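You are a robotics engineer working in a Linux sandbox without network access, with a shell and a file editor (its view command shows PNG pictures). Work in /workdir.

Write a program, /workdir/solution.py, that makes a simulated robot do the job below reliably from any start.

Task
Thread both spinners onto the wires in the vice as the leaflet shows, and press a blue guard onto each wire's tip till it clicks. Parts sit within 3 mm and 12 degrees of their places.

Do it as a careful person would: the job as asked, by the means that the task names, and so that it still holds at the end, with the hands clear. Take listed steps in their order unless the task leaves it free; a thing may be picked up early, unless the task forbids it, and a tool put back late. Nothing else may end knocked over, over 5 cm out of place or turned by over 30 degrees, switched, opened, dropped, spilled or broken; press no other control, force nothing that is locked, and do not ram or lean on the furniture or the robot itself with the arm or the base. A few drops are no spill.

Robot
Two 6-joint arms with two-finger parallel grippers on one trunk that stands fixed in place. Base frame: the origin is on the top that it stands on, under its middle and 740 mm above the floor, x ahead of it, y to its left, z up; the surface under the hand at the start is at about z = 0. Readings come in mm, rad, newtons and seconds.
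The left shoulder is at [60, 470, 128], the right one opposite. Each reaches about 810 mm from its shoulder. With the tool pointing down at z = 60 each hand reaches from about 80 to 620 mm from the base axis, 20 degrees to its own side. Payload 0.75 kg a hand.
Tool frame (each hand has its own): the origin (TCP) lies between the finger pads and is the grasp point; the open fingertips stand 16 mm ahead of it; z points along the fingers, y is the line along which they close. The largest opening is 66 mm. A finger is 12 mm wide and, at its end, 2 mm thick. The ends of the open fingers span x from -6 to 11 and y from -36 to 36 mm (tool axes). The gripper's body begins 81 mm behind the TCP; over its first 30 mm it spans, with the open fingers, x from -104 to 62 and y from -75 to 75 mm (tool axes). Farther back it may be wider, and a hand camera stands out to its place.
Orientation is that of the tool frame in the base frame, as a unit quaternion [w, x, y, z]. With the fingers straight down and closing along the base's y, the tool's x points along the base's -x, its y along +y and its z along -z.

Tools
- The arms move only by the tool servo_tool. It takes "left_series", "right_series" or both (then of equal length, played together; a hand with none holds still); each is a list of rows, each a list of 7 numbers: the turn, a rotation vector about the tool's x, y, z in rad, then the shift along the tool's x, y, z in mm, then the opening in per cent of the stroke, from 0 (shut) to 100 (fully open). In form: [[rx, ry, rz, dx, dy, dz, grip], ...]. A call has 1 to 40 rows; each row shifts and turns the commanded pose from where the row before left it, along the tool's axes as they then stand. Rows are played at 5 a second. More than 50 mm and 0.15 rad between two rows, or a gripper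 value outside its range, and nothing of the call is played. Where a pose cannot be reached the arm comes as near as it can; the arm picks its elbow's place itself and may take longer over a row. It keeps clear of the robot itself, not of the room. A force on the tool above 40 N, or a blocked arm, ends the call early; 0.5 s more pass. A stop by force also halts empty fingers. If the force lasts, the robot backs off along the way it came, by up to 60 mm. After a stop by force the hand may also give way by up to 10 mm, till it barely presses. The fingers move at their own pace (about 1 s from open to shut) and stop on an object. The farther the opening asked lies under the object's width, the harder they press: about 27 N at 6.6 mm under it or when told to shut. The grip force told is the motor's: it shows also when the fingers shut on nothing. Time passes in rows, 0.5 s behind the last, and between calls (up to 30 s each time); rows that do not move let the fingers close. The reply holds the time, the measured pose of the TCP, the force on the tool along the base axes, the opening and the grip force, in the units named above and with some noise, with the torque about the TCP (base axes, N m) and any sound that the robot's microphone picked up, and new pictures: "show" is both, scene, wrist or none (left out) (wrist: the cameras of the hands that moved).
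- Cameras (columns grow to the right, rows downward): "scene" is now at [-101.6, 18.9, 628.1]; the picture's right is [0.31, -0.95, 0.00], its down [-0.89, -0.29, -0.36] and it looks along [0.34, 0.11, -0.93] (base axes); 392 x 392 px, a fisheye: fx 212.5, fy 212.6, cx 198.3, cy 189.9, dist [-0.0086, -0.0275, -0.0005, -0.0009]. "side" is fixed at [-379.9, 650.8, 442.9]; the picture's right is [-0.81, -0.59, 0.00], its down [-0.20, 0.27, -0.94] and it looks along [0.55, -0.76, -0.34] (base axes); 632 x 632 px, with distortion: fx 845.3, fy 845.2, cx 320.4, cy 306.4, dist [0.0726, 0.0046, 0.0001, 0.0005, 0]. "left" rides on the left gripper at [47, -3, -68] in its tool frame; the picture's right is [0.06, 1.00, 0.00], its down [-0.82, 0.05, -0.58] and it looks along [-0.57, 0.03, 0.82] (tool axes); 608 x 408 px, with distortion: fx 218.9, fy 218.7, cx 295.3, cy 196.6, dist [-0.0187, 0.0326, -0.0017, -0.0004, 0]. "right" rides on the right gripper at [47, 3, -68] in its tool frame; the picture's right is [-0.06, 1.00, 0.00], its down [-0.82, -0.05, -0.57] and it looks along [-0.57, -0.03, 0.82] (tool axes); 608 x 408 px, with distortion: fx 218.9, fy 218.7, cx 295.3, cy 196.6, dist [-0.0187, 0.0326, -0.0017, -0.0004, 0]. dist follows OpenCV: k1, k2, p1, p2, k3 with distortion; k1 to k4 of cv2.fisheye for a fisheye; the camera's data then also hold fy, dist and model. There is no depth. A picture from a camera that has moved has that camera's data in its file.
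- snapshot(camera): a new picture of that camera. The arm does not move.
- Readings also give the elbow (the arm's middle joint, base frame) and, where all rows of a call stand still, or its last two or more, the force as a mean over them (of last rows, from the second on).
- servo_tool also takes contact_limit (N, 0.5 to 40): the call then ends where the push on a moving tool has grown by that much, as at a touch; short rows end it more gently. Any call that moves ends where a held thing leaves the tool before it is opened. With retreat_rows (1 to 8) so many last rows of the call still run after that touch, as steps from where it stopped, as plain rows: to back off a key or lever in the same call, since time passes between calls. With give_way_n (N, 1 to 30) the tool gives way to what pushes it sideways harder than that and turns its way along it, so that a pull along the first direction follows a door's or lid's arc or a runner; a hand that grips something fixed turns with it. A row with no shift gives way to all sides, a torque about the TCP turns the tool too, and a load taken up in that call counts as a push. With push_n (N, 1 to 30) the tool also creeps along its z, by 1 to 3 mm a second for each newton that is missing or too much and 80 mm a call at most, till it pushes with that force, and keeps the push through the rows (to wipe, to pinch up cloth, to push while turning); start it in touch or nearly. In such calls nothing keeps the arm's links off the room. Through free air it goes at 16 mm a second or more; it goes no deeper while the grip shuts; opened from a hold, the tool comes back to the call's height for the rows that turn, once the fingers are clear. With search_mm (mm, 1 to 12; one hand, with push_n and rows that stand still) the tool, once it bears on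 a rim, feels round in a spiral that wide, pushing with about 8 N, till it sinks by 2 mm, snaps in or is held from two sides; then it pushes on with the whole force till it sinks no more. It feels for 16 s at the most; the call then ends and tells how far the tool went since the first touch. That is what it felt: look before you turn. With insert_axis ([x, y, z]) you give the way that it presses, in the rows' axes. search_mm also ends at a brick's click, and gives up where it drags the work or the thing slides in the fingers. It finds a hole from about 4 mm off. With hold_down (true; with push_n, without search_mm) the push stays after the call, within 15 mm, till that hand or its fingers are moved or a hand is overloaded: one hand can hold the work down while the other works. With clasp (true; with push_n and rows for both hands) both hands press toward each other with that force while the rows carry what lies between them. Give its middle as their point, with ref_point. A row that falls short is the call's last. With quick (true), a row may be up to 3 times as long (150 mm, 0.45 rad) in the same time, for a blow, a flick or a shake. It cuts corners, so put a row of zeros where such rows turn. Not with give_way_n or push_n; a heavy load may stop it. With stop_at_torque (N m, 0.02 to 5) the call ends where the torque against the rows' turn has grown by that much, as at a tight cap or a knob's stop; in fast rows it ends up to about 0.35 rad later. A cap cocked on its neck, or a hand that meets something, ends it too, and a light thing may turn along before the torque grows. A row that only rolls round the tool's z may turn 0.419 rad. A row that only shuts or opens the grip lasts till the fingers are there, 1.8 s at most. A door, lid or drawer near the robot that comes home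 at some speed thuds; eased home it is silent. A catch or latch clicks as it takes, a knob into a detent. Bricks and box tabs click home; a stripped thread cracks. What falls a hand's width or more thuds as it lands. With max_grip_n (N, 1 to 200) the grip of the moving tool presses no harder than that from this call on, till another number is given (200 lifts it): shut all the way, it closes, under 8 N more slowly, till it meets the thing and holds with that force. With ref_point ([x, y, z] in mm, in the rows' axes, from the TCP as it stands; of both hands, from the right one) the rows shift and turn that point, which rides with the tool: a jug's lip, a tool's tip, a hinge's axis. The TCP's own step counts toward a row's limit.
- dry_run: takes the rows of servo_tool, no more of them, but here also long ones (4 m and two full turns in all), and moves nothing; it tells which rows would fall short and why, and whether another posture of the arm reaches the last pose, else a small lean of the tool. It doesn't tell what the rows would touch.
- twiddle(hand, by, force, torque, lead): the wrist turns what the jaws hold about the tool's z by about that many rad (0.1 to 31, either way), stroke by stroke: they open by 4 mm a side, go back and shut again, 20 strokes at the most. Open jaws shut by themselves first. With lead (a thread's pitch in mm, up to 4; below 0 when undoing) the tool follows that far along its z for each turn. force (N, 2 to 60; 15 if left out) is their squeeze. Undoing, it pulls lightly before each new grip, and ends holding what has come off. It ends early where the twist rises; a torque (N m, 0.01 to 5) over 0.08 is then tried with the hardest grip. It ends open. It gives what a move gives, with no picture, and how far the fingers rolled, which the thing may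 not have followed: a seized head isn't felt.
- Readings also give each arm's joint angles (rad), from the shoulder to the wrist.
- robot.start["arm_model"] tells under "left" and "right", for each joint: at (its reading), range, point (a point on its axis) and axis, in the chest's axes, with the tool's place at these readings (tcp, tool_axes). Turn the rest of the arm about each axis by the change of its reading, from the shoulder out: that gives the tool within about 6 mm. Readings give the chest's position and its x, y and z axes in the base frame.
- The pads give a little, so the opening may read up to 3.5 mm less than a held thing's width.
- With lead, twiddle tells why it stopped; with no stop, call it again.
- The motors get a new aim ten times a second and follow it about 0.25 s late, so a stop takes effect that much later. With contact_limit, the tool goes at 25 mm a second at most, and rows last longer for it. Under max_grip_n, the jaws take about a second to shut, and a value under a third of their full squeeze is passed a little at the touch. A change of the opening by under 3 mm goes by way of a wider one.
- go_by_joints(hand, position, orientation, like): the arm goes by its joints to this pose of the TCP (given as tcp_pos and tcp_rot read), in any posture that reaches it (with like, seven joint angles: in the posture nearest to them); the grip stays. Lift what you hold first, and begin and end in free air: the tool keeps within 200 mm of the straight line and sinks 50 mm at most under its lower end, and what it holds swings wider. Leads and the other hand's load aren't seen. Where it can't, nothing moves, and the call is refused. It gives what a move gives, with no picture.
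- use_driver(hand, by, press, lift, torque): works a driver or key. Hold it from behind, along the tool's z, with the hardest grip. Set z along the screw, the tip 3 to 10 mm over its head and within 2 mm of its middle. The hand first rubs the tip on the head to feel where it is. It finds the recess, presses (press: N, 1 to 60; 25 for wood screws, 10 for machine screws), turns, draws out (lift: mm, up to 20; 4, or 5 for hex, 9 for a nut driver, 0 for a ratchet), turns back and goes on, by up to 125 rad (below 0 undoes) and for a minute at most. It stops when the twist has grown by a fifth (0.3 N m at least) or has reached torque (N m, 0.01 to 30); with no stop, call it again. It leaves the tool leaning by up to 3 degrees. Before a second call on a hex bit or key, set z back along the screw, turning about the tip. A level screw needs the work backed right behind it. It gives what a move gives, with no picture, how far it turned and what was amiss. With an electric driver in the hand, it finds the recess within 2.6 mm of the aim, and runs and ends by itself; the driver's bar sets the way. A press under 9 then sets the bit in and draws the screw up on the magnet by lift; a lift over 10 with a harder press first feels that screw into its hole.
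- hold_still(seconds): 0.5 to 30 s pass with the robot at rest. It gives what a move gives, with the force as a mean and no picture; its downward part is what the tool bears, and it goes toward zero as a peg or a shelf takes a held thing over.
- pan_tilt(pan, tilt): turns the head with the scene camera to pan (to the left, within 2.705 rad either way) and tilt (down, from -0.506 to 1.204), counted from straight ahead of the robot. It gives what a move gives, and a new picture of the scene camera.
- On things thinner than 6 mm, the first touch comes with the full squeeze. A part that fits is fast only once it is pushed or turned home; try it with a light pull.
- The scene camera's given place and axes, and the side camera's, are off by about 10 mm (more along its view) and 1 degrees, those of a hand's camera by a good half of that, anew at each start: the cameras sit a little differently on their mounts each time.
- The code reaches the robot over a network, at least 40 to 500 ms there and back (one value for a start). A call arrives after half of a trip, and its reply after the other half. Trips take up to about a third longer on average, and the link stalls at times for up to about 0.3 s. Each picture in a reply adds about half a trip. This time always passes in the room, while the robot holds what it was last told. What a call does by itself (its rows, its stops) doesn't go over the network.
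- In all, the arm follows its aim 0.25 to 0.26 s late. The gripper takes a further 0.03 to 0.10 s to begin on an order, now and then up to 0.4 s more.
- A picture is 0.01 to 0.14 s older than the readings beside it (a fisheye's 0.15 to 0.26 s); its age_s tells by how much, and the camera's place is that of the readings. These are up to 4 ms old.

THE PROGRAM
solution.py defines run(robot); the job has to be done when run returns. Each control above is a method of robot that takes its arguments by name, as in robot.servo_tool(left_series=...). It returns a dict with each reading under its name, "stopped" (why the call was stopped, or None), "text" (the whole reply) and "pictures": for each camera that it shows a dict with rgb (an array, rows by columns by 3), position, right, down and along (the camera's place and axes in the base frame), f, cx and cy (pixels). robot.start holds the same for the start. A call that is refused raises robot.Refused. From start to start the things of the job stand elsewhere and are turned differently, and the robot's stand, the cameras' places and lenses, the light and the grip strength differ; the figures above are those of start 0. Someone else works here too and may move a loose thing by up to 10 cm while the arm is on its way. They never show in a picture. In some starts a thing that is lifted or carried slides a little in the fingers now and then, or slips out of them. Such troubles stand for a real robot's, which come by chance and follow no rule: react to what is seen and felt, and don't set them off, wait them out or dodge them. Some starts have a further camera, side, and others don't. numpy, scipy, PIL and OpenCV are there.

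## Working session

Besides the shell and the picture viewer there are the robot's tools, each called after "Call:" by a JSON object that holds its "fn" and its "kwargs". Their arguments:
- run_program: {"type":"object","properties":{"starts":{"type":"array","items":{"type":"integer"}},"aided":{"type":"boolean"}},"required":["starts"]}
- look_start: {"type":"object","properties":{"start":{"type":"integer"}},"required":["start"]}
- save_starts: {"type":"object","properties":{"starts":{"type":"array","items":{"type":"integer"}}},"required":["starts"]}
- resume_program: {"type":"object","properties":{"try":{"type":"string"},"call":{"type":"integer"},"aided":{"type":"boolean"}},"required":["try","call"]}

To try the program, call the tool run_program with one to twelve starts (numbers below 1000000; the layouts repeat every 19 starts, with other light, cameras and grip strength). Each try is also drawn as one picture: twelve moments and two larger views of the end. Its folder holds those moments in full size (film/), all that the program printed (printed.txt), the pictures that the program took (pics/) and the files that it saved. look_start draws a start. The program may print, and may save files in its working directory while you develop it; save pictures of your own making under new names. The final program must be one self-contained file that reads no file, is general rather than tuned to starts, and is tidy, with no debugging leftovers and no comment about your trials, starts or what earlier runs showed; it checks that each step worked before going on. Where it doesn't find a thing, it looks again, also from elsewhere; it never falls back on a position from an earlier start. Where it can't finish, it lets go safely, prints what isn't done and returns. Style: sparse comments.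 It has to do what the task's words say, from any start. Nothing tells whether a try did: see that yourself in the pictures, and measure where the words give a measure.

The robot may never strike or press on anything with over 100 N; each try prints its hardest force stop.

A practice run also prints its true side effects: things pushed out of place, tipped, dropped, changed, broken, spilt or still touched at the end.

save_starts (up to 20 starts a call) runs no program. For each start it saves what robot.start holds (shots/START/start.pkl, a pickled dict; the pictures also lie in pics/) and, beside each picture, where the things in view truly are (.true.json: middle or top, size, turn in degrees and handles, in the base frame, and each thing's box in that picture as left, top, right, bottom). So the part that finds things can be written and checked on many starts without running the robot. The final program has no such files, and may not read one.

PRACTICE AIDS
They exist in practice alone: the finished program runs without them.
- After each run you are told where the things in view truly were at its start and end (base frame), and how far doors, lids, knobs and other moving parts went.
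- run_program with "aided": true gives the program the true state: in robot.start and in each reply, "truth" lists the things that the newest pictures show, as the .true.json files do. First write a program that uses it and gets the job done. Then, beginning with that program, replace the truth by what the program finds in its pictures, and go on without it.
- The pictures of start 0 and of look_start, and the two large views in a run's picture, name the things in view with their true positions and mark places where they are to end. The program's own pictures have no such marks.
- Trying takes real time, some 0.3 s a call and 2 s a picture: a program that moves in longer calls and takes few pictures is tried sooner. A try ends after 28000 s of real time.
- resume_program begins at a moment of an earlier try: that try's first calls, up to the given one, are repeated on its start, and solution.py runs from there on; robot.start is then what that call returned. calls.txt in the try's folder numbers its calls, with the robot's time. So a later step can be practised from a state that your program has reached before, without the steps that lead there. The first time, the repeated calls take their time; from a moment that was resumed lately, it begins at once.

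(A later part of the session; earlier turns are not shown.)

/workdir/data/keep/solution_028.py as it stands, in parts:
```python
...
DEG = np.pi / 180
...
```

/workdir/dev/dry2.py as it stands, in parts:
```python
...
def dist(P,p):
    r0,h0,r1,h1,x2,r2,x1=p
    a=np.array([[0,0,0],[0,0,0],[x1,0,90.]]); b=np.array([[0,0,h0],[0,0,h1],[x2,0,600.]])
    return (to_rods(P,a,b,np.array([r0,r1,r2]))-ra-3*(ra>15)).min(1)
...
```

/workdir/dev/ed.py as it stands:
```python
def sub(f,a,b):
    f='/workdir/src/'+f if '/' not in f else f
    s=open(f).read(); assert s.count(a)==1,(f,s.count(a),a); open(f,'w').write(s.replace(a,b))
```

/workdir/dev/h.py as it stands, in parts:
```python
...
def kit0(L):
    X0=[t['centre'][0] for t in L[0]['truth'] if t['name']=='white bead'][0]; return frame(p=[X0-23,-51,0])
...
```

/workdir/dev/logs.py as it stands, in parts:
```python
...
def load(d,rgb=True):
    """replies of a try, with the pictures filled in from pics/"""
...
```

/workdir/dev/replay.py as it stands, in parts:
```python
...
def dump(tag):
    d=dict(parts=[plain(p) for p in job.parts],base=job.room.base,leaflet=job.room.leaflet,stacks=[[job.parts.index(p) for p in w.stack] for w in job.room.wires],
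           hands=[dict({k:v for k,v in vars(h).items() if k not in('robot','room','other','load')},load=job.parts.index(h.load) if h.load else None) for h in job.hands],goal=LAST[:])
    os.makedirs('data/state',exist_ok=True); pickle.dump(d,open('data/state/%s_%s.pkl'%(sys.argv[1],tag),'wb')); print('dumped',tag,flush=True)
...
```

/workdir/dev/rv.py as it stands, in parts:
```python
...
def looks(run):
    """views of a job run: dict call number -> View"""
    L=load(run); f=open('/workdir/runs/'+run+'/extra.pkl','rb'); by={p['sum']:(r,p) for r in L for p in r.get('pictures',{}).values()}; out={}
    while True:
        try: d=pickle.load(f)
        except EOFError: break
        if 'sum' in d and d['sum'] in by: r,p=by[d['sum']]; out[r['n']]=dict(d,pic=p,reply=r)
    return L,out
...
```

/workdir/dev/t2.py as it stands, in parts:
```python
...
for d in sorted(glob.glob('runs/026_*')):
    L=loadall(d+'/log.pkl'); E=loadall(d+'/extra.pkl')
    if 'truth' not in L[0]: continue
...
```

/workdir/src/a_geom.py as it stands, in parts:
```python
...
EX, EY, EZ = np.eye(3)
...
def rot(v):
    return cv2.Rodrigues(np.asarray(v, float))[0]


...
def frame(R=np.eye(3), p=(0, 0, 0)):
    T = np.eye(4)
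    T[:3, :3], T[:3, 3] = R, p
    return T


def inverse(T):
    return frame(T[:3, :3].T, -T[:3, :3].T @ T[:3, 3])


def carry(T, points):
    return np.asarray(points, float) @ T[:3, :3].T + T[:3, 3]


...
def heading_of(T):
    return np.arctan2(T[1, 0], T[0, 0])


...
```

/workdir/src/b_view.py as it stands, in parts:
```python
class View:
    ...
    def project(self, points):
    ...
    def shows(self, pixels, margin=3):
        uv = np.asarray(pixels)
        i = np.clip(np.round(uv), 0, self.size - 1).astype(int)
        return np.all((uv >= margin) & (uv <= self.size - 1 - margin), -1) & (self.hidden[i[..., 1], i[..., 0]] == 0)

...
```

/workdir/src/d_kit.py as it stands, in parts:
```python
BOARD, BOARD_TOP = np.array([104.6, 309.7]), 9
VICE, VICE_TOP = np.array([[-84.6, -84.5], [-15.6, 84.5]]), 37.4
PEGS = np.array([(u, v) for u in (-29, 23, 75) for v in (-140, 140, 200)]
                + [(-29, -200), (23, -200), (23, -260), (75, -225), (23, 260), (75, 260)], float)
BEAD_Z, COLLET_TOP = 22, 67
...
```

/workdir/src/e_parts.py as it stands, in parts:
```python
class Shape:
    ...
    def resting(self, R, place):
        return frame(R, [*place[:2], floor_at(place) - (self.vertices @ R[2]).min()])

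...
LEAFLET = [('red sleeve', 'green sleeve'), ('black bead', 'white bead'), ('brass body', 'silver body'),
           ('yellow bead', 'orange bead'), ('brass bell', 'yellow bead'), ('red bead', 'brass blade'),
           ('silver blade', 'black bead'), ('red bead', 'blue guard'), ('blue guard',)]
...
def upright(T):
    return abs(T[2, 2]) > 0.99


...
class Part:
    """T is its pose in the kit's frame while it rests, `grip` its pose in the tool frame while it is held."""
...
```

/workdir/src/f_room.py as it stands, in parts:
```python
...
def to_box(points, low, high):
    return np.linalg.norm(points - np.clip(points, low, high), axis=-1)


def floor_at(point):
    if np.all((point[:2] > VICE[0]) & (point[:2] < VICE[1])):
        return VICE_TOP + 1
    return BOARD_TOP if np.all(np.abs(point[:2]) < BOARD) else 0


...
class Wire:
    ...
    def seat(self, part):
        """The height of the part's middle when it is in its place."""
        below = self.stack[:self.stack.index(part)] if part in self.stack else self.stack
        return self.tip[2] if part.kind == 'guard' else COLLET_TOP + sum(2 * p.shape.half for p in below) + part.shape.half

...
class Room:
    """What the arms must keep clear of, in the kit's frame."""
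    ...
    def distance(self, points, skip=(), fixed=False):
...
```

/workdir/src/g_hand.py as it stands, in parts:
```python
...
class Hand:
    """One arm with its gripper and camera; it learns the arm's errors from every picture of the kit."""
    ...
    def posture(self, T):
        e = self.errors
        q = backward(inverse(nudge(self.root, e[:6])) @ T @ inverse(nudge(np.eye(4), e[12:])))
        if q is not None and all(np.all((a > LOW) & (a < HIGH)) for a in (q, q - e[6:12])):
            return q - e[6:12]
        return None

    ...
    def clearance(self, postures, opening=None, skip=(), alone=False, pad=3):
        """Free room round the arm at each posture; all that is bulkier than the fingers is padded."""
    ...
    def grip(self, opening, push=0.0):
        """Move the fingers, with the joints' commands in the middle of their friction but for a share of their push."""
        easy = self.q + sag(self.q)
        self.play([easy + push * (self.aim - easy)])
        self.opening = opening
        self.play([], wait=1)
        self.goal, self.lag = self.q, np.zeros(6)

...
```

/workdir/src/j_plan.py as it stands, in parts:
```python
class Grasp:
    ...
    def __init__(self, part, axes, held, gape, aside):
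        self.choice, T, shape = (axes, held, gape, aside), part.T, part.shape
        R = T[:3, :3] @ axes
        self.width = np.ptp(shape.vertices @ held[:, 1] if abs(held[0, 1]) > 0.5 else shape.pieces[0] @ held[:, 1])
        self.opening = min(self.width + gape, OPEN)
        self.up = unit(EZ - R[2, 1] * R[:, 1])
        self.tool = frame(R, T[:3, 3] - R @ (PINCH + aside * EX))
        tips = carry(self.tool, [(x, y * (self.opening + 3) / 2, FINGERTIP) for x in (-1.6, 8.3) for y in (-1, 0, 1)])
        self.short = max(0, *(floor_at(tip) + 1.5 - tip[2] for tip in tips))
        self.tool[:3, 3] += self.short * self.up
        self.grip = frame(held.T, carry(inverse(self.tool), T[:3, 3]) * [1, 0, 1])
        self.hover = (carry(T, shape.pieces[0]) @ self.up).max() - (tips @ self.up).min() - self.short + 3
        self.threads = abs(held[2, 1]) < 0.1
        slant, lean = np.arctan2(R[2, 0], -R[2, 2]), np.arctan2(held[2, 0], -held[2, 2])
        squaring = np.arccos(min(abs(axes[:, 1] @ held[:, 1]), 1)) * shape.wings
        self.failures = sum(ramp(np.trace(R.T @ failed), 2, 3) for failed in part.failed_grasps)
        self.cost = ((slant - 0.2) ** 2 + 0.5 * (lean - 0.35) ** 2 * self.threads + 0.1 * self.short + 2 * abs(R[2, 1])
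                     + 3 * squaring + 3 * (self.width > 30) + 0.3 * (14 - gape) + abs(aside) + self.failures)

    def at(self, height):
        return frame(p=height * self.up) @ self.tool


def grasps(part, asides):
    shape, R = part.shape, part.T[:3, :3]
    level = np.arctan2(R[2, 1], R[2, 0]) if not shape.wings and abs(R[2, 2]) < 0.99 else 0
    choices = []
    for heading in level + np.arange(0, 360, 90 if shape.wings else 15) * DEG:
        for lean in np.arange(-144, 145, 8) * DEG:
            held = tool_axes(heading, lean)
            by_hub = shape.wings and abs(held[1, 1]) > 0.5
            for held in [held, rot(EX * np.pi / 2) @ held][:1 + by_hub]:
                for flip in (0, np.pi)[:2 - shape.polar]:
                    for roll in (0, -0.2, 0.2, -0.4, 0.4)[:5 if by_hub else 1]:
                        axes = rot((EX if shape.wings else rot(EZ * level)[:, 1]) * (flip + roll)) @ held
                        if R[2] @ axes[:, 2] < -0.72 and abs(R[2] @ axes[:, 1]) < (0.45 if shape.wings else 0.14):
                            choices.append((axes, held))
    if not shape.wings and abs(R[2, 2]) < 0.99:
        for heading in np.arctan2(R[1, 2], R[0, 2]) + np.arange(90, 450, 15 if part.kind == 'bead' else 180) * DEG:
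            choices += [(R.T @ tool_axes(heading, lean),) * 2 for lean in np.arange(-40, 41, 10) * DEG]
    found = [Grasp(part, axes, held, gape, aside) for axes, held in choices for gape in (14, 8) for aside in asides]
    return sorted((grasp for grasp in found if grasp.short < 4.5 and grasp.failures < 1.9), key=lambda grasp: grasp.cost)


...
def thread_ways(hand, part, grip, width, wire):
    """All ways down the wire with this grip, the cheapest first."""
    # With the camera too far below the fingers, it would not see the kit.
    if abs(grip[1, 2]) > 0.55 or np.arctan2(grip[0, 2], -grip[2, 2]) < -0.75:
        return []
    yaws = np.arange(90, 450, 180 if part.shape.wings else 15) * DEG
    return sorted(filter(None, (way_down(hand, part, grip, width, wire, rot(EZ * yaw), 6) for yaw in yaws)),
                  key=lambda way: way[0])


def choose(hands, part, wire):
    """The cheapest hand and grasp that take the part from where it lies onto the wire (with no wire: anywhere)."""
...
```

```bash
cd /workdir; cat dev/h.py; echo ------; cat dev/tp.py; echo -----; ls dev; ls shots | head -30; cat dev/sv.py | head -40
```

```text
import sys,glob,os,pickle,time
sys.path.insert(0,'/workdir/dev')
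from logs import *
for f in sorted(glob.glob('/workdir/src/*.py')): exec(compile(open(f).read(),f,'exec'),globals())
note=lambda *a:None; keep=lambda **k:None
np.set_printoptions(precision=2,suppress=True,linewidth=170)
CS=(3,4,8,9,12,13,14,16)
def kit0(L):
    X0=[t['centre'][0] for t in L[0]['truth'] if t['name']=='white bead'][0]; return frame(p=[X0-23,-51,0])
def crop(im,c,r):
    im=cv2.copyMakeBorder(im,2*r,2*r,2*r,2*r,0); x,y=np.clip(np.round(c).astype(int),-r,np.array(im.shape[1::-1])-3*r)+2*r; return im[y-r:y+r,x-r:x+r]
def views(): return pickle.load(open('/workdir/data/views.pkl','rb'))
def mkview(d):
    v=View(pic(d['pic']),d['T'])
    for side in (-1,1):
        for P in finger(side,d['w']): v.paint(v.hidden,carry(v.T@inverse(d['M']),P),2)
    return v
def aim(v,p,half=16,n=128,up=None):
    """perspective-free patch looking at p, z up"""
    z=unit(p-v.eye); x=unit(np.cross(z,EZ if up is None else up)); y=np.cross(z,x); g=np.linspace(-half,half,n)
    uv=v.project(p+g[None,:,None]*x+g[:,None,None]*y).astype(np.float32)
    return np.clip(cv2.remap(v.rgb,uv,None,cv2.INTER_CUBIC),0,255).astype(np.uint8)
------
from dev.sv import *
import dev.h
dev.h.note=lambda *a:None
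class R0:
    def __init__(s,L): s.start=L[0]
def setup(s):
    L=load(runname(s),False); base,lf,found=pickle.load(open('/workdir/data/found%d.pkl'%s,'rb'))
    parts=[Part(n) for step in LEAFLET for n in step]
    for p,(n,T,peg) in zip(parts,found): p.T,p.on_peg=(T,peg) if T is not None else (frame(p=[23,140,22]),True)
    room=Room(base,parts); room.leaflet=lf; hands=[Hand(R0(L),n,room) for n in ('right','left')]; hands[0].other,hands[1].other=hands[::-1]
    for h in hands: h.q=h.aim=h.rest
    return room,hands,parts
def one(s):
    room,hands,parts=setup(s); t0=time.time(); out='%d: '%s
    for i,p in enumerate(parts):
        wire=room.wires[i%2]; h,g=choose(hands,p,wire); c=pick_cost(h,p,g) if h else 0
        if h is None: out+='NONE(%s %s any:%s) '%(p.name,p.T[:3,3].round(),choose(hands,p,None)[0] is not None)
        else:
            w=thread_ways(h,p,g.grip,g.width,wire)[0]
            out+='%s%d/%.0f%s '%(h.name[0],round(np.degrees(np.arctan2(g.choice[1][2,0],-g.choice[1][2,2]))),w[2]-wire.seat(p),'' if c<1.5 else '(%s %.1f)'%(p.kind,c))
        p.T=wire.at(wire.seat(p)); wire.stack.append(p)
    return out+'%.0fs'%(time.time()-t0)
if __name__=='__main__':
    from multiprocessing import Pool
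    for o in Pool(2).imap(one,[int(a) for a in sys.argv[1:]] or SS): print(o)
-----
arm0.py
base.py
bc.py
bc2.py
be.py
be2.py
be3.py
be4.py
be5.py
be6.py
be7.py
be8.py
build.sh
cal1.py
cal2.py
cal3.py
cal4.py
cam.py
cl.py
cmd.py
collect.py
crops.py
crops2.py
dry.py
dry2.py
ds.py
e1.py
e2.py
e3.py
e4.py
ebase.py
ed.py
endpics.py
fake.py
final.sh
fing.py
fr.py
h.py
held.py
hv.py
lb.py
leaf.py
lm.py
logs.py
mkbeads.py
mkclaims.py
mkheldb.py
mksv.py
mont.py
names.py
pv.py
relook.py
replay.py
ring.py
rv.py
shape.py
spy.py
st.py
surv.py
sv.py
t1.py
t2.py
t3.py
t51.py
tf.py
th.py
th2.py
th3.py
th3r.py
ti.py
tmp.py
tnv.py
tp.py
trr.py
tsd.py
tse.py
tst.py
unused.py
why.py
x1.py
x2.py
x3.py
x4.py
0
1
10
11
12
13
14
15
16
17
18
2
3
4
5
6
7
8
9
from dev.h import *
SS=(0,1,2,3,4,5,6,8,9,12,13,14,16,18)
def runname(s): return ('009' if s in (0,3,4,6) else '010')+'_start%d'%s
def survey_views(s):
    run=runname(s); L=load(run); S=pickle.load(open('/workdir/runs/'+run+'/views.pkl','rb'))
    rs=[r for r in L if r.get('pictures') and r['name']=='servo_tool'][-len(S):]
    out=[]
    for r,(T,tool,_) in zip(rs,S):
        name=list(r['pictures'])[0]
        v=View(first(r),T); v.tool=tool; v.hand=name; v.truth=r.get('truth')
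        for side in (-1,1):
            for P in finger(side,r[name+'_width']): v.paint(v.hidden,carry(tool,P),2)
        out.append(v)
    return L,out
def all_truth(L):
    K=inverse(kit0(L)); seen={}
    for r in L:
        for t in r.get('truth') or []:
            if 'centre' not in t: continue
            p=carry(K,t['centre']); key=t['name']
            if key.endswith('bead') or 'guard' in key: key+=str(np.round(p[:2]/30).astype(int))
            seen[key]=dict(t,p=p)
    return list(seen.values())
```

```bash
cd /workdir; export OMP_NUM_THREADS=1 OPENBLAS_NUM_THREADS=1; cat > dev/dist.py <<'EOF'
from dev.sv import *
import re
best={}
for d in sorted(glob.glob('/workdir/runs/0[12]*_start*')):
    s=int(d.split('start')[-1])
    if s%19 in best or not os.path.exists(d+'/log.pkl') or int(d.split('/')[-1][:3])<18: continue
    L=load(d.split('/')[-1],False)
    if not L[0].get('truth'): continue
    try: K=inverse(kit0(L))
    except Exception: continue
    seen={}
    for r in L[:70]:
        for t in r.get('truth') or []:
            if 'centre' not in t or t['name'].endswith('bead'): continue
            p=carry(K,t['centre']); key=t['name']
            if 'guard' in key: key+=str(np.round(p[:2]/30).astype(int))
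            seen.setdefault(key,p)
    best[s%19]=(-K[0,3],seen)
pickle.dump(best,open('/workdir/data/layouts.pkl','wb'))
im=np.full((1000,1900,3),255,np.uint8)
px=lambda u,v:(int(950-2*v),int(500-2*u))
cv2.rectangle(im,px(*-BOARD),px(*BOARD),(0,0,0)); cv2.rectangle(im,px(*VICE[0]),px(*VICE[1]),(0,0,0))
for u,v in PEGS: cv2.circle(im,px(u,v),8,(150,150,150))
col={170:(0,0,255),220:(0,150,0),270:(255,0,0),320:(200,0,200)}
for l,(x,seen) in best.items():
    c=col[int(round(x/10)*10)]
    cv2.circle(im,px(-x,51),108,c)
    for k,p in seen.items():
        cv2.circle(im,px(*p[:2]),10,c,2); cv2.putText(im,k.split()[-1][:3]+('' if 'blade' not in k else '*'),px(*p[:2]),0,0.5,c)
cv2.imwrite('/workdir/v/dist.png',cv2.resize(im,None,fx=0.7,fy=0.7,interpolation=cv2.INTER_AREA))
print(sorted(best), [len(b[1]) for b in best.values()])
P=np.array([p for x,s in best.values() for p in s.values()]); print(P.min(0),P.max(0))
print('min pair',sorted(round(min(np.linalg.norm((a-b)[:2]) for i,a in enumerate(s.values()) for b in list(s.values())[:i])) for x,s in best.values()))
print('min peg',sorted(round(min(np.linalg.norm(PEGS-a[:2],axis=1).min() for a in s.values())) for x,s in best.values()))
print('min vice',sorted(round(min(to_box(a[:2],*VICE) for a in s.values())) for x,s in best.values()))
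EOF
python3 -m dev.dist
```

```text
[0, 1, 2, 3, 4, 5, 6, 7, 8, 9, 10, 11, 12, 13, 14, 15, 16, 17, 18] [9, 8, 13, 13, 8, 8, 9, 8, 13, 8, 9, 8, 8, 8, 8, 8, 8, 8, 8]
[-147. -519.    5.] [304. 514. 133.]
min pair [32, 33, 34, 34, 36, 41, 47, 50, 50, 51, 54, 57, 58, 59, 62, 66, 73, 77, 88]
min peg [11, 14, 15, 19, 20, 21, 22, 23, 25, 26, 26, 29, 33, 35, 41, 42, 42, 56, 73]
min vice [0, 0, 0, 21, 22, 24, 27, 27, 28, 29, 31, 31, 35, 39, 42, 55, 86, 92, 97]
```

View /workdir/v/dist.png

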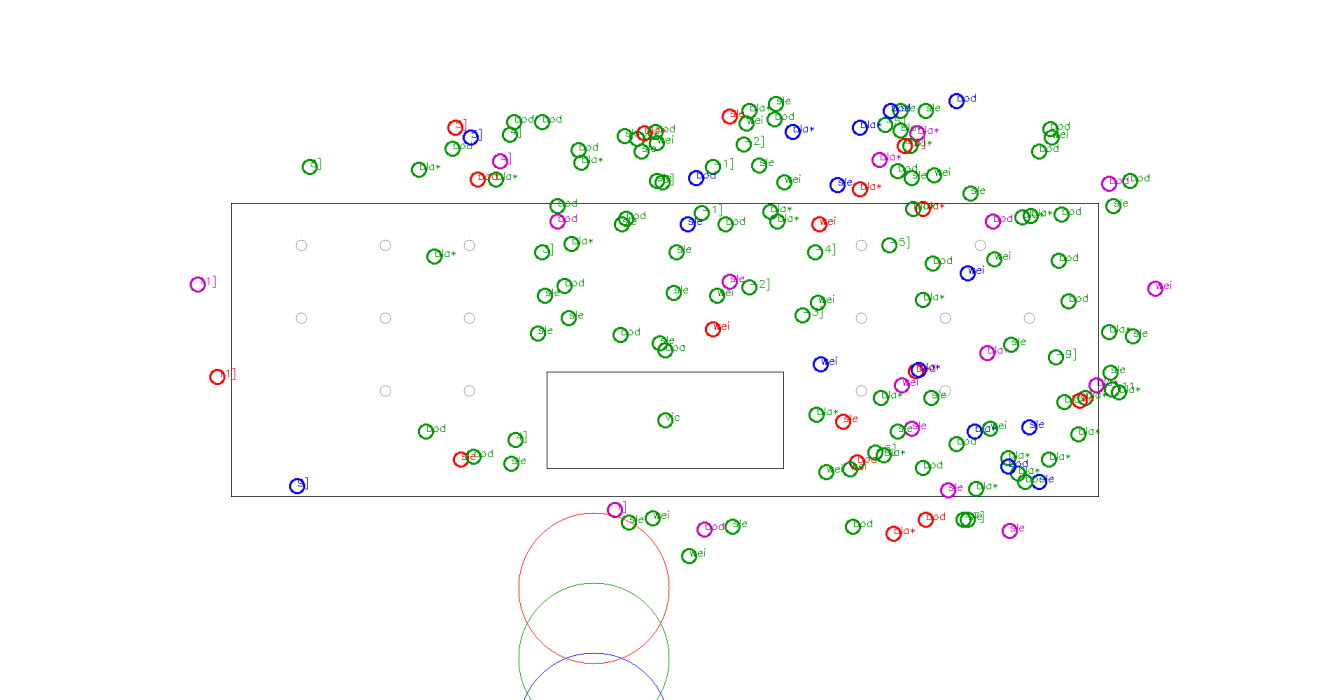

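```bash
cd /workdir; export OMP_NUM_THREADS=1 OPENBLAS_NUM_THREADS=1; cat > dev/mc.py <<'EOF'
from dev.sv import *
best=pickle.load(open('/workdir/data/layouts.pkl','rb'))
P=np.array([p[:2] for x,s in best.values() for k,p in s.items() if p[2]<30 and abs(p[1])<400 and p[0]<190 and 'vice' not in k])
class R0:
    def __init__(s,L): s.start=L[0]
L0=load('010_start1',False)
def setup(seed):
    rng=np.random.default_rng(seed)
    X=rng.choice([170,220,270,320],p=[.25,.45,.15,.15])
    base=frame(p=[-X,51,0])
    parts=[Part(n) for step in LEAFLET for n in step]
    room=Room(base,parts); room.leaflet=np.array([rng.uniform(178,200),rng.uniform(-.03,.03)])
    hands=[Hand(R0(L0),n,room) for n in ('right','left')]; hands[0].other,hands[1].other=hands[::-1]
    for h in hands: h.q=h.aim=h.rest
    pegs=iter([(23,200),(23,140),(75,140),(75,200),(-29,140),(-29,200),(23,260),(75,260)])
    for p in parts:
        if p.kind=='bead': p.T,p.on_peg=frame(p=[*next(pegs),BEAD_Z]),True
    for p in parts:
        while p.T is None:
            uv=P[rng.integers(len(P))]+rng.normal(0,25,2); h=rng.uniform(0,6.3)
            R=rot(EZ*h) if p.shape.wings or rng.uniform()<0.85 else rot(EZ*h)@rot(EY*(1.75 if p.shape.polar else np.pi/2))
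            T=p.shape.resting(R,uv); V=carry(T,p.shape.vertices)
            if len({floor_at(v) for v in V})>1 or floor_at(uv)>20: continue
            if min(to_box(v[:2],*VICE) for v in V)<12: continue
            if np.linalg.norm(V[:,None,:2]-PEGS,axis=2).min()<6: continue
            if V[:,0].max()>room.leaflet[0]-8 and -245<uv[1]<220 or V[:,0].max()>190 or abs(uv[1])>360 or uv[0]<-150: continue
            if room.distance(V,fixed=True).min()<-0.1: continue
            B=carry(inverse(base),V)
            if np.linalg.norm(B[:,:2],axis=1).min()<72 or np.linalg.norm(np.c_[B[:,0]-60,abs(B[:,1])-470],axis=1).min()<135: continue
            if min(np.linalg.norm(V[::7,None,:2]-carry(o.T,o.shape.vertices)[::7,:2],axis=2).min() for o in parts if o.T is not None)<15: continue
            p.T=T
    return X,room,hands,parts
def one(seed):
    X,room,hands,parts=setup(seed); out=[]
    for i,p in enumerate(parts):
        wire=room.wires[i%2]
        if p.kind!='bead':
            h,g=choose(hands,p,wire)
            if h is None: out.append('seed %d X %d %s %s up=%d head %d any:%s'%(seed,X,p.name,p.T[:3,3].round(),upright(p.T),np.degrees(heading_of(p.T)),choose(hands,p,None)[0] is not None))
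        p.T=wire.at(wire.seat(p),rot(EZ*np.pi/2)); wire.stack.append(p)
    return out
if __name__=='__main__':
    from multiprocessing import Pool
    n=0
    for o in Pool(2).imap(one,range(int(sys.argv[1]),int(sys.argv[2]))):
        n+=1
        for l in o: print(l,flush=True)
    print(n,'layouts')
EOF
time timeout 560 python3 -m dev.mc 0 100
```

```text
seed 2 X 220 green sleeve [-117.  274.    5.] up=0 head -131 any:True
seed 5 X 270 brass bell [ 116. -138.    8.] up=0 head 65 any:True
seed 16 X 220 silver body [112. -17.   7.] up=0 head 100 any:True
seed 28 X 320 blue guard [   7. -260.   16.] up=0 head 74 any:True
seed 44 X 170 blue guard [ -72. -226.   16.] up=0 head -103 any:True
seed 49 X 220 red sleeve [-120.   29.    5.] up=0 head -79 any:False
seed 49 X 220 brass body [ 40. 320.   7.] up=0 head 14 any:True
seed 58 X 220 brass bell [  16. -324.    8.] up=0 head -23 any:True
seed 63 X 220 green sleeve [-129.   30.    5.] up=0 head 9 any:True
seed 72 X 270 blue guard [ 111. -278.    8.] up=1 head -79 any:True
seed 84 X 270 brass bell [  37. -268.   17.] up=0 head -98 any:True
seed 90 X 220 red sleeve [-122.   36.    5.] up=0 head -107 any:True
seed 90 X 220 silver body [  26. -319.    7.] up=0 head 148 any:False
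100 layouts
real	4m15.584s
user	8m5.973s
sys	0m12.203s
```

```bash
cd /workdir; export OMP_NUM_THREADS=1 OPENBLAS_NUM_THREADS=1; cat > dev/mc2.py <<'EOF'
from dev.mc import *
NAMES=['red sleeve','brass body','silver body','brass bell','blue guard','silver blade','red bead']
def case(seed):
    rng=np.random.default_rng(seed)
    X=rng.choice([170,220,270,320],p=[.11,.67,.11,.11]); base=frame(p=[-X,51,0])
    p=Part(NAMES[seed%7]); room=Room(base,[p]); room.leaflet=np.array([rng.uniform(178,200),0])
    hands=[Hand(R0(L0),n,room) for n in ('right','left')]; hands[0].other,hands[1].other=hands[::-1]
    for h in hands: h.q=h.aim=h.rest
    where=['board','board','vice','mast'][seed//7%4]
    while True:
        h=rng.uniform(0,6.3); want=max(rng.uniform(-4,10),0)
        R=rot(EZ*h) if p.shape.wings else rot(EZ*h)@rot(EY*(1.75 if p.shape.polar else 1.38 if p.kind=='bead' else np.pi/2))
        for _ in range(100000):
            uv=rng.uniform([-260,-350],[150,350])
            d={'board':lambda V:to_box(V[...,:2],-BOARD,BOARD),'vice':lambda V:to_box(V[...,:2],*VICE),'mast':lambda V:np.linalg.norm(V[...,:2]-[-X,51],axis=-1)-47}[where]
            if not 0<d(uv)<40: continue
            T=p.shape.resting(R,uv); V=carry(T,p.shape.vertices)
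            if want<d(V).min()<want+0.5: break
        if len({floor_at(v) for v in V})>1 or np.linalg.norm(V[:,None,:2]-PEGS,axis=2).min()<4.5: continue
        B=carry(inverse(base),V)
        if np.linalg.norm(B[:,:2],axis=1).min()<47 or np.linalg.norm(np.c_[B[:,0]-60,abs(B[:,1])-470],axis=1).min()<100 or B[:,0].min()<-20: continue
        p.T=T; return where,X,want,room,hands,p
def one(seed):
    where,X,want,room,hands,p=case(seed)
    ok=choose(hands,p,None)[0] is not None
    return seed,where,p.name,ok,X,round(want,1),p.T[:3,3].round(),round(np.degrees(np.arctan2(p.T[1,2],p.T[0,2]) if not p.shape.wings else heading_of(p.T)))%180
if __name__=='__main__':
    from multiprocessing import Pool
    res=Pool(2).map(one,range(int(sys.argv[1]),int(sys.argv[2])),4)
    pickle.dump(res,open('/workdir/data/mc2.pkl','wb'))
    for where in ('board','vice','mast'):
        print(where,' '.join('%s %d/%d'%(n.split()[1],sum(r[3] for r in res if r[1]==where and r[2]==n),sum(1 for r in res if r[1]==where and r[2]==n)) for n in NAMES))
EOF
time timeout 570 python3 -m dev.mc2 0 560
```

```text
board sleeve 29/40 body 32/40 body 29/40 bell 33/40 guard 30/40 blade 37/40 bead 35/40
vice sleeve 16/20 body 14/20 body 16/20 bell 13/20 guard 18/20 blade 19/20 bead 20/20
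mast sleeve 5/20 body 7/20 body 13/20 bell 4/20 guard 6/20 blade 14/20 bead 8/20
real	4m44.395s
user	9m11.926s
sys	0m0.228s
```

```bash
cd /workdir; export OMP_NUM_THREADS=1 OPENBLAS_NUM_THREADS=1; cat > dev/mc3.py <<'EOF'
from dev.mc2 import *
res=pickle.load(open('/workdir/data/mc2.pkl','rb'))
def why(r):
    where,X,want,room,hands,p=case(r[0])
    G=grasps(p,(0,-3,3)); reach=0; bb=-99
    for g in G:
        for h in hands:
            qs=[h.posture(g.at(z)) for z in (0,5,g.hover,g.hover+18,g.hover+40)]
            if any(q is None for q in qs): continue
            reach+=1; b=h.clearance(qs,g.opening,[p],alone=True,pad=-3); bb=max(bb,min(b[0]-0.3,b[1:].min()-2))
    B=carry(inverse(room.base),p.T[:3,3])
    return '%d %s %s X%d gap%.0f %s h%d base(%d,%d) n=%d reach=%d best=%.1f'%(r[0],where,p.kind,X,want,r[6][:2].astype(int),r[7],B[0],B[1],len(G),reach,bb)
if __name__=='__main__':
    from multiprocessing import Pool
    bad=[r for r in res if not r[3] and r[1] in sys.argv[1].split(',')]
    for o in Pool(2).imap(why,bad): print(o)
EOF
time timeout 570 python3 -m dev.mc3 board,vice
```

```text
7 board sleeve X220 gap0 [ 111 -278] h100 base(331,-328) n=52 reach=50 best=-0.5
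8 board body X220 gap7 [ -92 -331] h115 base(128,-381) n=347 reach=231 best=-26.7
10 board bell X320 gap0 [-51 317] h119 base(268,266) n=40 reach=38 best=-0.1
11 board guard X220 gap0 [-115  109] h37 base(105,58) n=60 reach=97 best=-1.0
15 vice body X220 gap0 [ -5 -25] h124 base(215,-75) n=23 reach=41 best=-8.1
17 vice bell X270 gap1 [-7 36] h21 base(263,-15) n=41 reach=81 best=-1.4
28 board sleeve X270 gap0 [-111 -275] h96 base(159,-325) n=55 reach=55 best=-0.7
32 board guard X220 gap1 [114 111] h136 base(333,59) n=22 reach=24 best=-1.3
39 board guard X220 gap0 [ -2 320] h49 base(218,268) n=62 reach=58 best=-0.1
59 board bell X220 gap1 [  68 -319] h42 base(287,-369) n=33 reach=31 best=-0.6
64 board body X320 gap0 [ 40 320] h24 base(359,268) n=43 reach=43 best=-0.3
65 board body X170 gap0 [-115  231] h135 base(55,179) n=60 reach=79 best=-0.9
86 board body X220 gap1 [-116   46] h42 base(103,-4) n=150 reach=298 best=-0.5
91 board sleeve X220 gap0 [-113  -61] h116 base(107,-112) n=21 reach=38 best=-2.3
92 board body X220 gap1 [-117   39] h126 base(103,-11) n=101 reach=189 best=-1.2
96 board blade X220 gap3 [-131 -297] h18 base(88,-348) n=536 reach=377 best=-11.0
102 vice guard X220 gap0 [ -6 -57] h117 base(213,-107) n=27 reach=27 best=-5.5
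114 board body X220 gap6 [-122 -306] h156 base(98,-357) n=351 reach=288 best=-12.5
115 board bell X220 gap7 [-118 -318] h16 base(101,-369) n=233 reach=135 best=-29.6
116 board guard X220 gap9 [-123 -303] h166 base(97,-353) n=229 reach=159 best=-8.9
119 board sleeve X320 gap0 [-113  -98] h116 base(206,-149) n=24 reach=24 best=-2.3
121 board body X220 gap4 [ -53 -325] h118 base(167,-376) n=297 reach=275 best=-2.4
125 board bead X270 gap0 [ -80 -316] h141 base(190,-367) n=222 reach=187 best=-0.3
128 vice body X220 gap2 [-52 -94] h157 base(167,-145) n=39 reach=42 best=-6.7
142 board body X170 gap9 [ -23 -330] h54 base(146,-381) n=372 reach=190 best=-7.9
147 board sleeve X320 gap4 [ 118 -268] h48 base(438,-319) n=246 reach=246 best=-0.0
154 vice sleeve X220 gap0 [-8 50] h74 base(211,0) n=36 reach=72 best=-1.5
157 vice bell X220 gap0 [-8 -8] h142 base(212,-59) n=0 reach=0 best=-99.0
172 board guard X220 gap0 [114  60] h32 base(333,9) n=58 reach=87 best=-0.0
175 board sleeve X220 gap0 [-45 318] h27 base(175,267) n=18 reach=9 best=-3.4
183 vice body X320 gap0 [-7 52] h69 base(313,0) n=20 reach=40 best=-7.4
185 vice bell X220 gap1 [-6 11] h130 base(213,-40) n=6 reach=10 best=-10.3
199 board bell X220 gap0 [-112  241] h27 base(107,189) n=48 reach=48 best=-0.1
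205 board body X320 gap0 [113  95] h117 base(433,44) n=31 reach=28 best=-0.7
212 vice body X220 gap1 [-94 -70] h111 base(126,-120) n=68 reach=100 best=-1.2
224 board sleeve X220 gap0 [ -93 -320] h42 base(126,-370) n=56 reach=29 best=-16.1
226 board body X220 gap8 [-123 -287] h163 base(96,-337) n=346 reach=290 best=-2.1
227 board bell X220 gap1 [-114 -282] h63 base(106,-333) n=63 reach=63 best=-23.2
231 board sleeve X220 gap2 [116  68] h56 base(335,16) n=112 reach=151 best=-0.1
235 board guard X220 gap0 [ 16 318] h24 base(235,267) n=44 reach=37 best=-0.3
239 vice body X170 gap2 [-94  73] h78 base(75,21) n=108 reach=216 best=-5.3
242 vice guard X170 gap0 [-94  20] h151 base(75,-31) n=64 reach=128 best=-7.8
259 board sleeve X220 gap5 [ -65 -325] h51 base(154,-376) n=323 reach=145 best=-1.2
261 board body X220 gap0 [115 291] h140 base(335,239) n=94 reach=34 best=-1.5
267 vice body X220 gap0 [ -6 -56] h116 base(213,-107) n=14 reach=14 best=-7.7
285 board blade X170 gap0 [ -32 -319] h167 base(137,-370) n=182 reach=109 best=-13.4
286 board bead X220 gap0 [ -57 -316] h29 base(162,-367) n=215 reach=162 best=-0.7
290 board bell X220 gap0 [112 -13] h124 base(332,-63) n=25 reach=14 best=-0.6
293 board bead X220 gap0 [ -87 -316] h108 base(133,-367) n=311 reach=188 best=-9.2
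297 vice bell X170 gap0 [-95  54] h108 base(74,2) n=77 reach=154 best=-8.8
321 board bead X220 gap6 [ -76 -322] h175 base(143,-373) n=958 reach=641 best=-4.1
322 vice sleeve X220 gap0 [ -9 -81] h99 base(210,-131) n=45 reach=45 best=-1.0
365 board body X220 gap0 [117 227] h47 base(336,175) n=134 reach=151 best=-0.5
372 board body X220 gap0 [113 -72] h70 base(333,-123) n=40 reach=51 best=-0.6
378 vice sleeve X220 gap0 [-6 27] h52 base(213,-23) n=30 reach=51 best=-8.3
393 board body X220 gap0 [-114   79] h113 base(106,27) n=37 reach=74 best=-1.7
399 board sleeve X220 gap3 [-118 -285] h24 base(101,-335) n=260 reach=188 best=-0.8
422 board body X220 gap0 [-76 319] h150 base(144,267) n=26 reach=26 best=-1.0
427 board sleeve X220 gap5 [-117   49] h104 base(103,-2) n=227 reach=378 best=-1.9
428 board body X220 gap0 [ -83 -322] h43 base(137,-373) n=155 reach=55 best=-8.5
437 vice bell X220 gap3 [-48 -96] h117 base(172,-146) n=67 reach=96 best=-0.1
450 board body X220 gap0 [  8 320] h139 base(227,268) n=38 reach=19 best=-1.5
459 board guard X270 gap0 [ 113 -230] h115 base(382,-280) n=30 reach=11 best=-2.1
480 board guard X220 gap10 [-103 -327] h149 base(116,-378) n=240 reach=162 best=-22.2
487 board guard X220 gap2 [-37 320] h137 base(182,268) n=47 reach=34 best=-0.9
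489 board bead X220 gap1 [-112 -253] h55 base(107,-304) n=281 reach=279 best=-0.1
490 vice sleeve X220 gap0 [-93  74] h110 base(127,23) n=28 reach=56 best=-4.1
491 vice body X220 gap0 [-94  49] h112 base(126,-2) n=18 reach=36 best=-7.4
492 vice body X220 gap2 [-64 -94] h22 base(156,-145) n=44 reach=68 best=-1.2
493 vice bell X270 gap0 [-95 -42] h62 base(174,-92) n=53 reach=72 best=-0.4
514 board bell X220 gap2 [-114 -305] h59 base(105,-356) n=153 reach=80 best=-10.0
515 board guard X220 gap9 [-123 -268] h164 base(97,-319) n=232 reach=165 best=-1.2
519 vice body X220 gap0 [-94 -65] h67 base(126,-115) n=16 reach=16 best=-7.5
533 board body X220 gap1 [-59 322] h145 base(160,270) n=90 reach=86 best=-0.8
534 board body X220 gap9 [ -74 -329] h38 base(146,-379) n=372 reach=190 best=-7.2
544 board blade X220 gap2 [ -65 -329] h138 base(155,-380) n=542 reach=422 best=-4.3
548 vice body X220 gap3 [-96 -24] h66 base(123,-75) n=73 reach=116 best=-0.1
549 vice bell X170 gap0 [-5 38] h57 base(165,-13) n=43 reach=84 best=-1.0
551 vice blade X320 gap0 [-6 15] h102 base(313,-35) n=89 reach=160 best=-2.5
real	0m28.876s
user	0m55.395s
sys	0m0.165s
```

```bash
cd /workdir; export OMP_NUM_THREADS=1 OPENBLAS_NUM_THREADS=1; cat dev/ed.py; python3 - <<'EOF'
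import sys; sys.path.insert(0,'dev')
from ed import sub
sub('src/j_plan.py',"""np.arange(90, 450, 15 if part.kind == 'bead' else 180) * DEG:""","""np.arange(0, 360, 15) * DEG:""")
sub('src/j_plan.py',"""        squaring = np.arccos(min(abs(axes[:, 1] @ held[:, 1]), 1)) * shape.wings
""","""        squaring = np.arccos(min(abs(axes[:, 1] @ held[:, 1]), 1)) * shape.wings
        oblique = abs(np.sin(2 * np.arcsin(np.clip(held[2, 1], -1, 1)))) * (part.kind != 'bead')
""")
sub('src/j_plan.py',"""                     + 3 * squaring + 3 * (self.width > 30) + 0.3 * (14 - gape) + abs(aside) + self.failures)""","""                     + 3 * squaring + 10 * oblique + 3 * (self.width > 30) + 0.3 * (14 - gape) + abs(aside) + self.failures)""")
EOF
cat > dev/mc4.py <<'EOF'
from dev.mc2 import *
res=pickle.load(open('/workdir/data/mc2.pkl','rb'))
def again(r):
    where,X,want,room,hands,p=case(r[0]); t=time.time()
    h,g=choose(hands,p,None)
    B=carry(inverse(room.base),p.T[:3,3]); far=np.hypot(B[0]-60,abs(B[1])-470)
    return r,h is not None,far,time.time()-t,(np.degrees(np.arcsin(min(1,abs(g.choice[1][2,1])))),g.choice[3],g.short) if h else None
if __name__=='__main__':
    from multiprocessing import Pool
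    out=Pool(2).map(again,[r for r in res if not r[3]],2)
    for where in ('board','vice','mast'):
        o=[x for x in out if x[0][1]==where and x[2]>140]
        print(where,'fixed',sum(x[1] for x in o),'of',len(o),'left:',[(x[0][0],x[0][2].split()[1]) for x in o if not x[1]][:14])
    print('time',np.max([x[3] for x in out]),np.mean([x[3] for x in out]))
    print(np.unique([round(x[4][0]) for x in out if x[1]],return_counts=True))
EOF
time timeout 570 python3 -m dev.mc4
```

```text
def sub(f,a,b):
    f='/workdir/src/'+f if '/' not in f else f
    s=open(f).read(); assert s.count(a)==1,(f,s.count(a),a); open(f,'w').write(s.replace(a,b))
board fixed 32 of 38 left: [(28, 'sleeve'), (125, 'bead'), (227, 'bell'), (286, 'bead'), (399, 'sleeve'), (489, 'bead')]
vice fixed 19 of 24 left: [(239, 'body'), (242, 'guard'), (297, 'bell'), (491, 'body'), (551, 'blade')]
mast fixed 33 of 83 left: [(24, 'bell'), (25, 'guard'), (27, 'bead'), (52, 'bell'), (55, 'bead'), (80, 'bell'), (83, 'bead'), (109, 'guard'), (137, 'guard'), (139, 'bead'), (161, 'sleeve'), (162, 'body'), (166, 'blade'), (167, 'bead')]
time 8.063964366912842 3.6274880671206815
(array([ 0, 15, 29, 30, 44, 45, 58, 60, 72, 75]), array([ 1, 11,  7,  5,  5,  8,  3, 10, 10, 24]))
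real	5m4.384s
user	9m53.185s
sys	0m0.216s
```

```bash
cd /workdir; export OMP_NUM_THREADS=1 OPENBLAS_NUM_THREADS=1; python3 - <<'EOF'
import sys; sys.path.insert(0,'dev')
from ed import sub
sub('src/j_plan.py',"""        oblique = abs(np.sin(2 * np.arcsin(np.clip(held[2, 1], -1, 1)))) * (part.kind != 'bead')
""","""        oblique = abs(R[:2, 1] @ T[:2, 2] * np.cross(R[:, 1], T[:3, 2])[2]) * (part.kind not in ('bead', 'blade'))
""")
sub('src/j_plan.py',"10 * oblique","20 * oblique")
sub('src/j_plan.py',"""    if abs(grip[1, 2]) > 0.55 or np""","""    if abs(grip[1, 2]) > (0.55 if part.kind == 'bead' else 0.2) or np""")
EOF
for d in runs/027_start*; do echo $d $(tail -1 $d/printed.txt | cut -c1-120); done; cat dev/x4.py; cat dev/replay.py | head -40; cat dev/st.py; cat dev/rv.py
```

```text
runs/027_start223 Both spinners are threaded and their guards have clicked home.
runs/027_start224 Both spinners are threaded and their guards have clicked home.
runs/027_start225 Both spinners are threaded and their guards have clicked home.
runs/027_start226 Both spinners are threaded and their guards have clicked home.
runs/027_start227 Both spinners are threaded and their guards have clicked home.
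runs/027_start228
runs/027_start229
runs/027_start230 Both spinners are threaded and their guards have clicked home.


class GiveUp(Exception):
    pass


def inject(robot):
    rng = np.random.default_rng(int(abs(sum(robot.start['right_tcp_pos'])) * 10))
    drops = set(rng.choice(17, 2, replace=False).tolist()); moves = set(rng.choice(17, 1).tolist()); done = set(); fails = [0]
    pick, thread, press, straighten, search = Job.pick, Job.thread, Job.press, Job.straighten, Job.search

    def my_thread(job, hand, part, wire, R, low):
        i = job.parts.index(part)
        if i in drops:
            drops.remove(i)
            goal = hand.reachable(wire.at(wire.tip[2] + part.shape.half + 35, R) @ inverse(squared(part.grip, part.shape.half)))
            way = hand.route(hand.aim - sag(hand.aim), goal, 18, 300)
            if way is not None:
                path = stride(way); k = int(rng.integers(1, len(path)))
                hand.play([q + sag(q) for q in path[1:k + 1]]); hand.opening = hand.width + 8; hand.play([], wait=2); hand.opening = 0; hand.play([], wait=2)
                note('INJECT drop', part.name, hand.pose()[:3, 3]); raise Trouble('dropped the %s' % part.name)
        if i in moves:
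            moves.remove(i); note('INJECT set_down', part.name); return job.set_down(hand, part)
        if part.shape.wings and part not in done:
            done.add(part)
            for a in rng.permutation([-1.2, -0.6, -0.3, 0.3, 0.6, 1.2]):
                R2 = rot(EZ * a) @ R; qs = [hand.posture(wire.at(z, R2) @ inverse(part.grip)) for z in (low, wire.tip[2], wire.tip[2] + 42)]
                if all(q is not None for q in qs) and hand.clearance(qs, hand.width + 10, [wire, part, *wire.stack], alone=True).min() > 6:
                    note('INJECT askew', part.name, np.degrees(a)); R = R2; break
        return thread(job, hand, part, wire, R, low)

    def my_press(job, hand, part):
        if 'press' not in done and rng.random() < 0.6:
            done.add('press'); note('INJECT no press'); return
        return press(job, hand, part)

    def my_straighten(job, part, wire):
        if not job.missing() or rng.random() < 0.5:
            note('STRAIGHTEN', part.name); return straighten(job, part, wire)

    def my_search(job, part, attempt):
        if attempt > 4: raise GiveUp(part.name)
        search(job, part, attempt)
    Job.thread, Job.press, Job.straighten, Job.search = my_thread, my_press, my_straighten, my_search


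plain_run = run


def run(robot):
    import traceback
    try:
        spy = Spy(robot); inject(spy); plain_run(spy)
        note('END')
    except Exception:
        note('CRASH', traceback.format_exc())
        print(traceback.format_exc()[-300:])
"""python3 -m dev.replay RUN SRC: replay a run with the logged replies; the job's state is pickled at each trouble (data/state/RUN_n.pkl)"""
import sys,glob,os,pickle,time
sys.path.insert(0,'/workdir/dev')
from logs import *
for f in sorted(glob.glob(sys.argv[2]+'/*.py')): exec(compile(open(f).read(),f,'exec'),globals())
keep=lambda **k:None
class Done(BaseException): pass
class Replay:
    class Refused(Exception): pass
    def __init__(s,L): s.L=L; s.n=0; s.start=s.fill(L[0])
    def fill(s,r): return dict(r,pictures={c:pic(p) for c,p in r.get('pictures',{}).items() if p['file']})
    def __getattr__(s,name):
        def call(**kw):
            s.n+=1
            if s.n>=len(s.L) or s.L[s.n]['name']!=name: print('diverged at',s.n); raise Done
            return s.fill(s.L[s.n])
        return call
def plain(o,depth=0):
    if isinstance(o,Part): return {k:v for k,v in vars(o).items() if k not in('views','shape')}
def dump(tag):
    d=dict(parts=[plain(p) for p in job.parts],base=job.room.base,leaflet=job.room.leaflet,stacks=[[job.parts.index(p) for p in w.stack] for w in job.room.wires],
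           hands=[dict({k:v for k,v in vars(h).items() if k not in('robot','room','other','load')},load=job.parts.index(h.load) if h.load else None) for h in job.hands],goal=LAST[:])
    os.makedirs('data/state',exist_ok=True); pickle.dump(d,open('data/state/%s_%s.pkl'%(sys.argv[1],tag),'wb')); print('dumped',tag,flush=True)
LAST=[]; count=[0]
def note(*a):
    if a[0]=='TROUBLE':
        dump(robot.n); count[0]+=1
        if count[0]>=int(sys.argv[3]): raise Done
tv=Hand.travel
def travel(s,goal,*a,**k): LAST[:]=[s.name,goal,s.aim-sag(s.aim)]; return tv(s,goal,*a,**k)
Hand.travel=travel
cv2.setNumThreads(1)
robot=Replay(load(sys.argv[1])); job=Job(robot)
try: job.work()
except Done: pass
from dev.h import *
def state(name):
    d=pickle.load(open('/workdir/data/state/%s.pkl'%name,'rb')); job=Job(None)
    for p,s in zip(job.parts,d['parts']): vars(p).update(s)
    job.room=Room(d['base'],job.parts); job.room.leaflet=d['leaflet']
    for w,s in zip(job.room.wires,d['stacks']): w.stack=[job.parts[i] for i in s]
    for s in d['hands']:
        h=Hand.__new__(Hand); vars(h).update(s); h.room=job.room; h.rng=np.random.default_rng(1); h.load=None if s['load'] is None else job.parts[s['load']]; job.hands.append(h)
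    job.hands[0].other,job.hands[1].other=job.hands[::-1]
    return job,d['goal']
def worst(h,q):
    ce,ra=h.balls(q); d=h.room.distance(ce)-ra-3*(ra>15); i=np.argmin(d[0]); return 'ball%d/%d r%d at %s d%.1f'%(i,len(ra),ra[i],ce[0,i].round(),d[0,i])
if __name__=='__main__':
  for name in sys.argv[1:]:
    job,(hn,goal,start)=state(name); h=[h for h in job.hands if h.name==hn][0]
    print(name,'load',h.load and h.load.name,'opening',h.opening,h.width)
    for lab,q in (('start',start),('goal',goal)):
        print(' ',lab,q,h.pose(q)[:3,3],h.pose(q)[:3,2],h.clearance(q),worst(h,q))
        for H in (h.pose(q)[2,3]+50,250):
            a=h.lifted(q,H); path=stride([q,a],.35); c=h.clearance(path); print('    lifted',h.pose(a)[:3,3],c.round(0),worst(h,path[np.argmin(c)]))
from dev.h import *
def looks(run):
    """views of a job run: dict call number -> View"""
    L=load(run); f=open('/workdir/runs/'+run+'/extra.pkl','rb'); by={p['sum']:(r,p) for r in L for p in r.get('pictures',{}).values()}; out={}
    while True:
        try: d=pickle.load(f)
        except EOFError: break
        if 'sum' in d and d['sum'] in by: r,p=by[d['sum']]; out[r['n']]=dict(d,pic=p,reply=r)
    return L,out
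def mk(d):
    v=View(pic(d['pic']),d['T']); v.tool=d['tool']; v.matched=0
    for side in (-1,1):
        for P in finger(side,d['width']): v.paint(v.hidden,carry(v.tool,P),2)
    return v
def draw(v,part,T,im,M=None,col=(255,0,255)):
    for piece in part.shape.pieces:
        P=outline(v,carry(T,piece),1.0)[0]
        for x,y in (M(v.project(P)) if M else v.project(P)):
            if 0<=x<im.shape[1]-1 and 0<=y<im.shape[0]-1: im[int(round(y)),int(round(x))]=col
if __name__=='__main__':
    L,D=looks(sys.argv[1]); ns=[int(a) for a in sys.argv[4:]]
    mont([pic(D[n]['pic'])['rgb'] for n in ns],int(sys.argv[2]),float(sys.argv[3]),labels=ns)
```

```bash
cd /workdir; export OMP_NUM_THREADS=1 OPENBLAS_NUM_THREADS=1; grep -n "INJECT\|TROUBLE" runs/027_start228/notes.txt | cut -c1-140 | tail -9; grep -n "INJECT\|TROUBLE" runs/027_start229/notes.txt | cut -c1-140| tail -9; python3 - <<'EOF'
from dev.rv import *
rows=[]
for run,xy in (('027_start228',None),('027_start229',None)):
    L,D=looks(run); K=inverse(kit0(L))
    t=[t for r in L for t in r.get('truth') or [] if t['name']=='silver twin blade'][-1]; p=carry(K,t['centre']); print(t['centre'],t.get('turn'),p)
    ns=sorted(D)[-70:]
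    sc=[]
    for n in ns:
        v=mk(D[n]); 
        if v.shows(v.project(p[None]),20)[0]: sc.append((np.linalg.norm(v.eye-p),n))
    sc.sort(); print([(round(a),n) for a,n in sc[:8]])
    rows.append(np.hstack([aim(mk(D[n]),p,75,300) for _,n in sc[:4]]))
cv2.imwrite('v/a.png',np.vstack(rows)[...,::-1])
EOF
```

```text
296:355 t887 TROUBLE the brass blade was not caught by the fingers
309:373 t938 INJECT askew brass blade -68.75
342:412 t1029 INJECT drop silver blade [-93.9 10.9 213.94]
343:412 t1029 TROUBLE dropped the silver blade
345:422 t1054 TROUBLE the silver blade is not to be seen
347:441 t1118 TROUBLE the silver blade is not to be seen
349:475 t1228 TROUBLE the silver blade is not to be seen
351:503 t1322 TROUBLE the silver blade is not to be seen
353:533 t1408 TROUBLE the silver blade is not to be seen
279:325 t860 INJECT set_down brass blade
294:344 t912 INJECT askew brass blade 68.75
327:382 t1001 INJECT drop silver blade [-50.54 -44.23 269.25]
328:382 t1001 TROUBLE dropped the silver blade
333:392 t1030 TROUBLE the silver blade cannot be taken as it lies
337:413 t1125 TROUBLE the silver blade is no longer where it was
342:448 t1246 TROUBLE the silver blade cannot be taken as it lies
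346:477 t1333 TROUBLE the silver blade cannot be taken as it lies
350:511 t1463 TROUBLE the silver blade is no longer where it was
[51.0, 2.0, 7.0] None [-119.   53.    7.]
[(271, 512), (274, 466), (274, 531), (275, 516), (288, 496), (292, 487), (302, 489), (303, 500)]
[57.0, -4.0, 6.0] None [-163.   47.    6.]
[(253, 438), (267, 495), (268, 485), (270, 448), (273, 496), (287, 482), (293, 461), (294, 477)]
```

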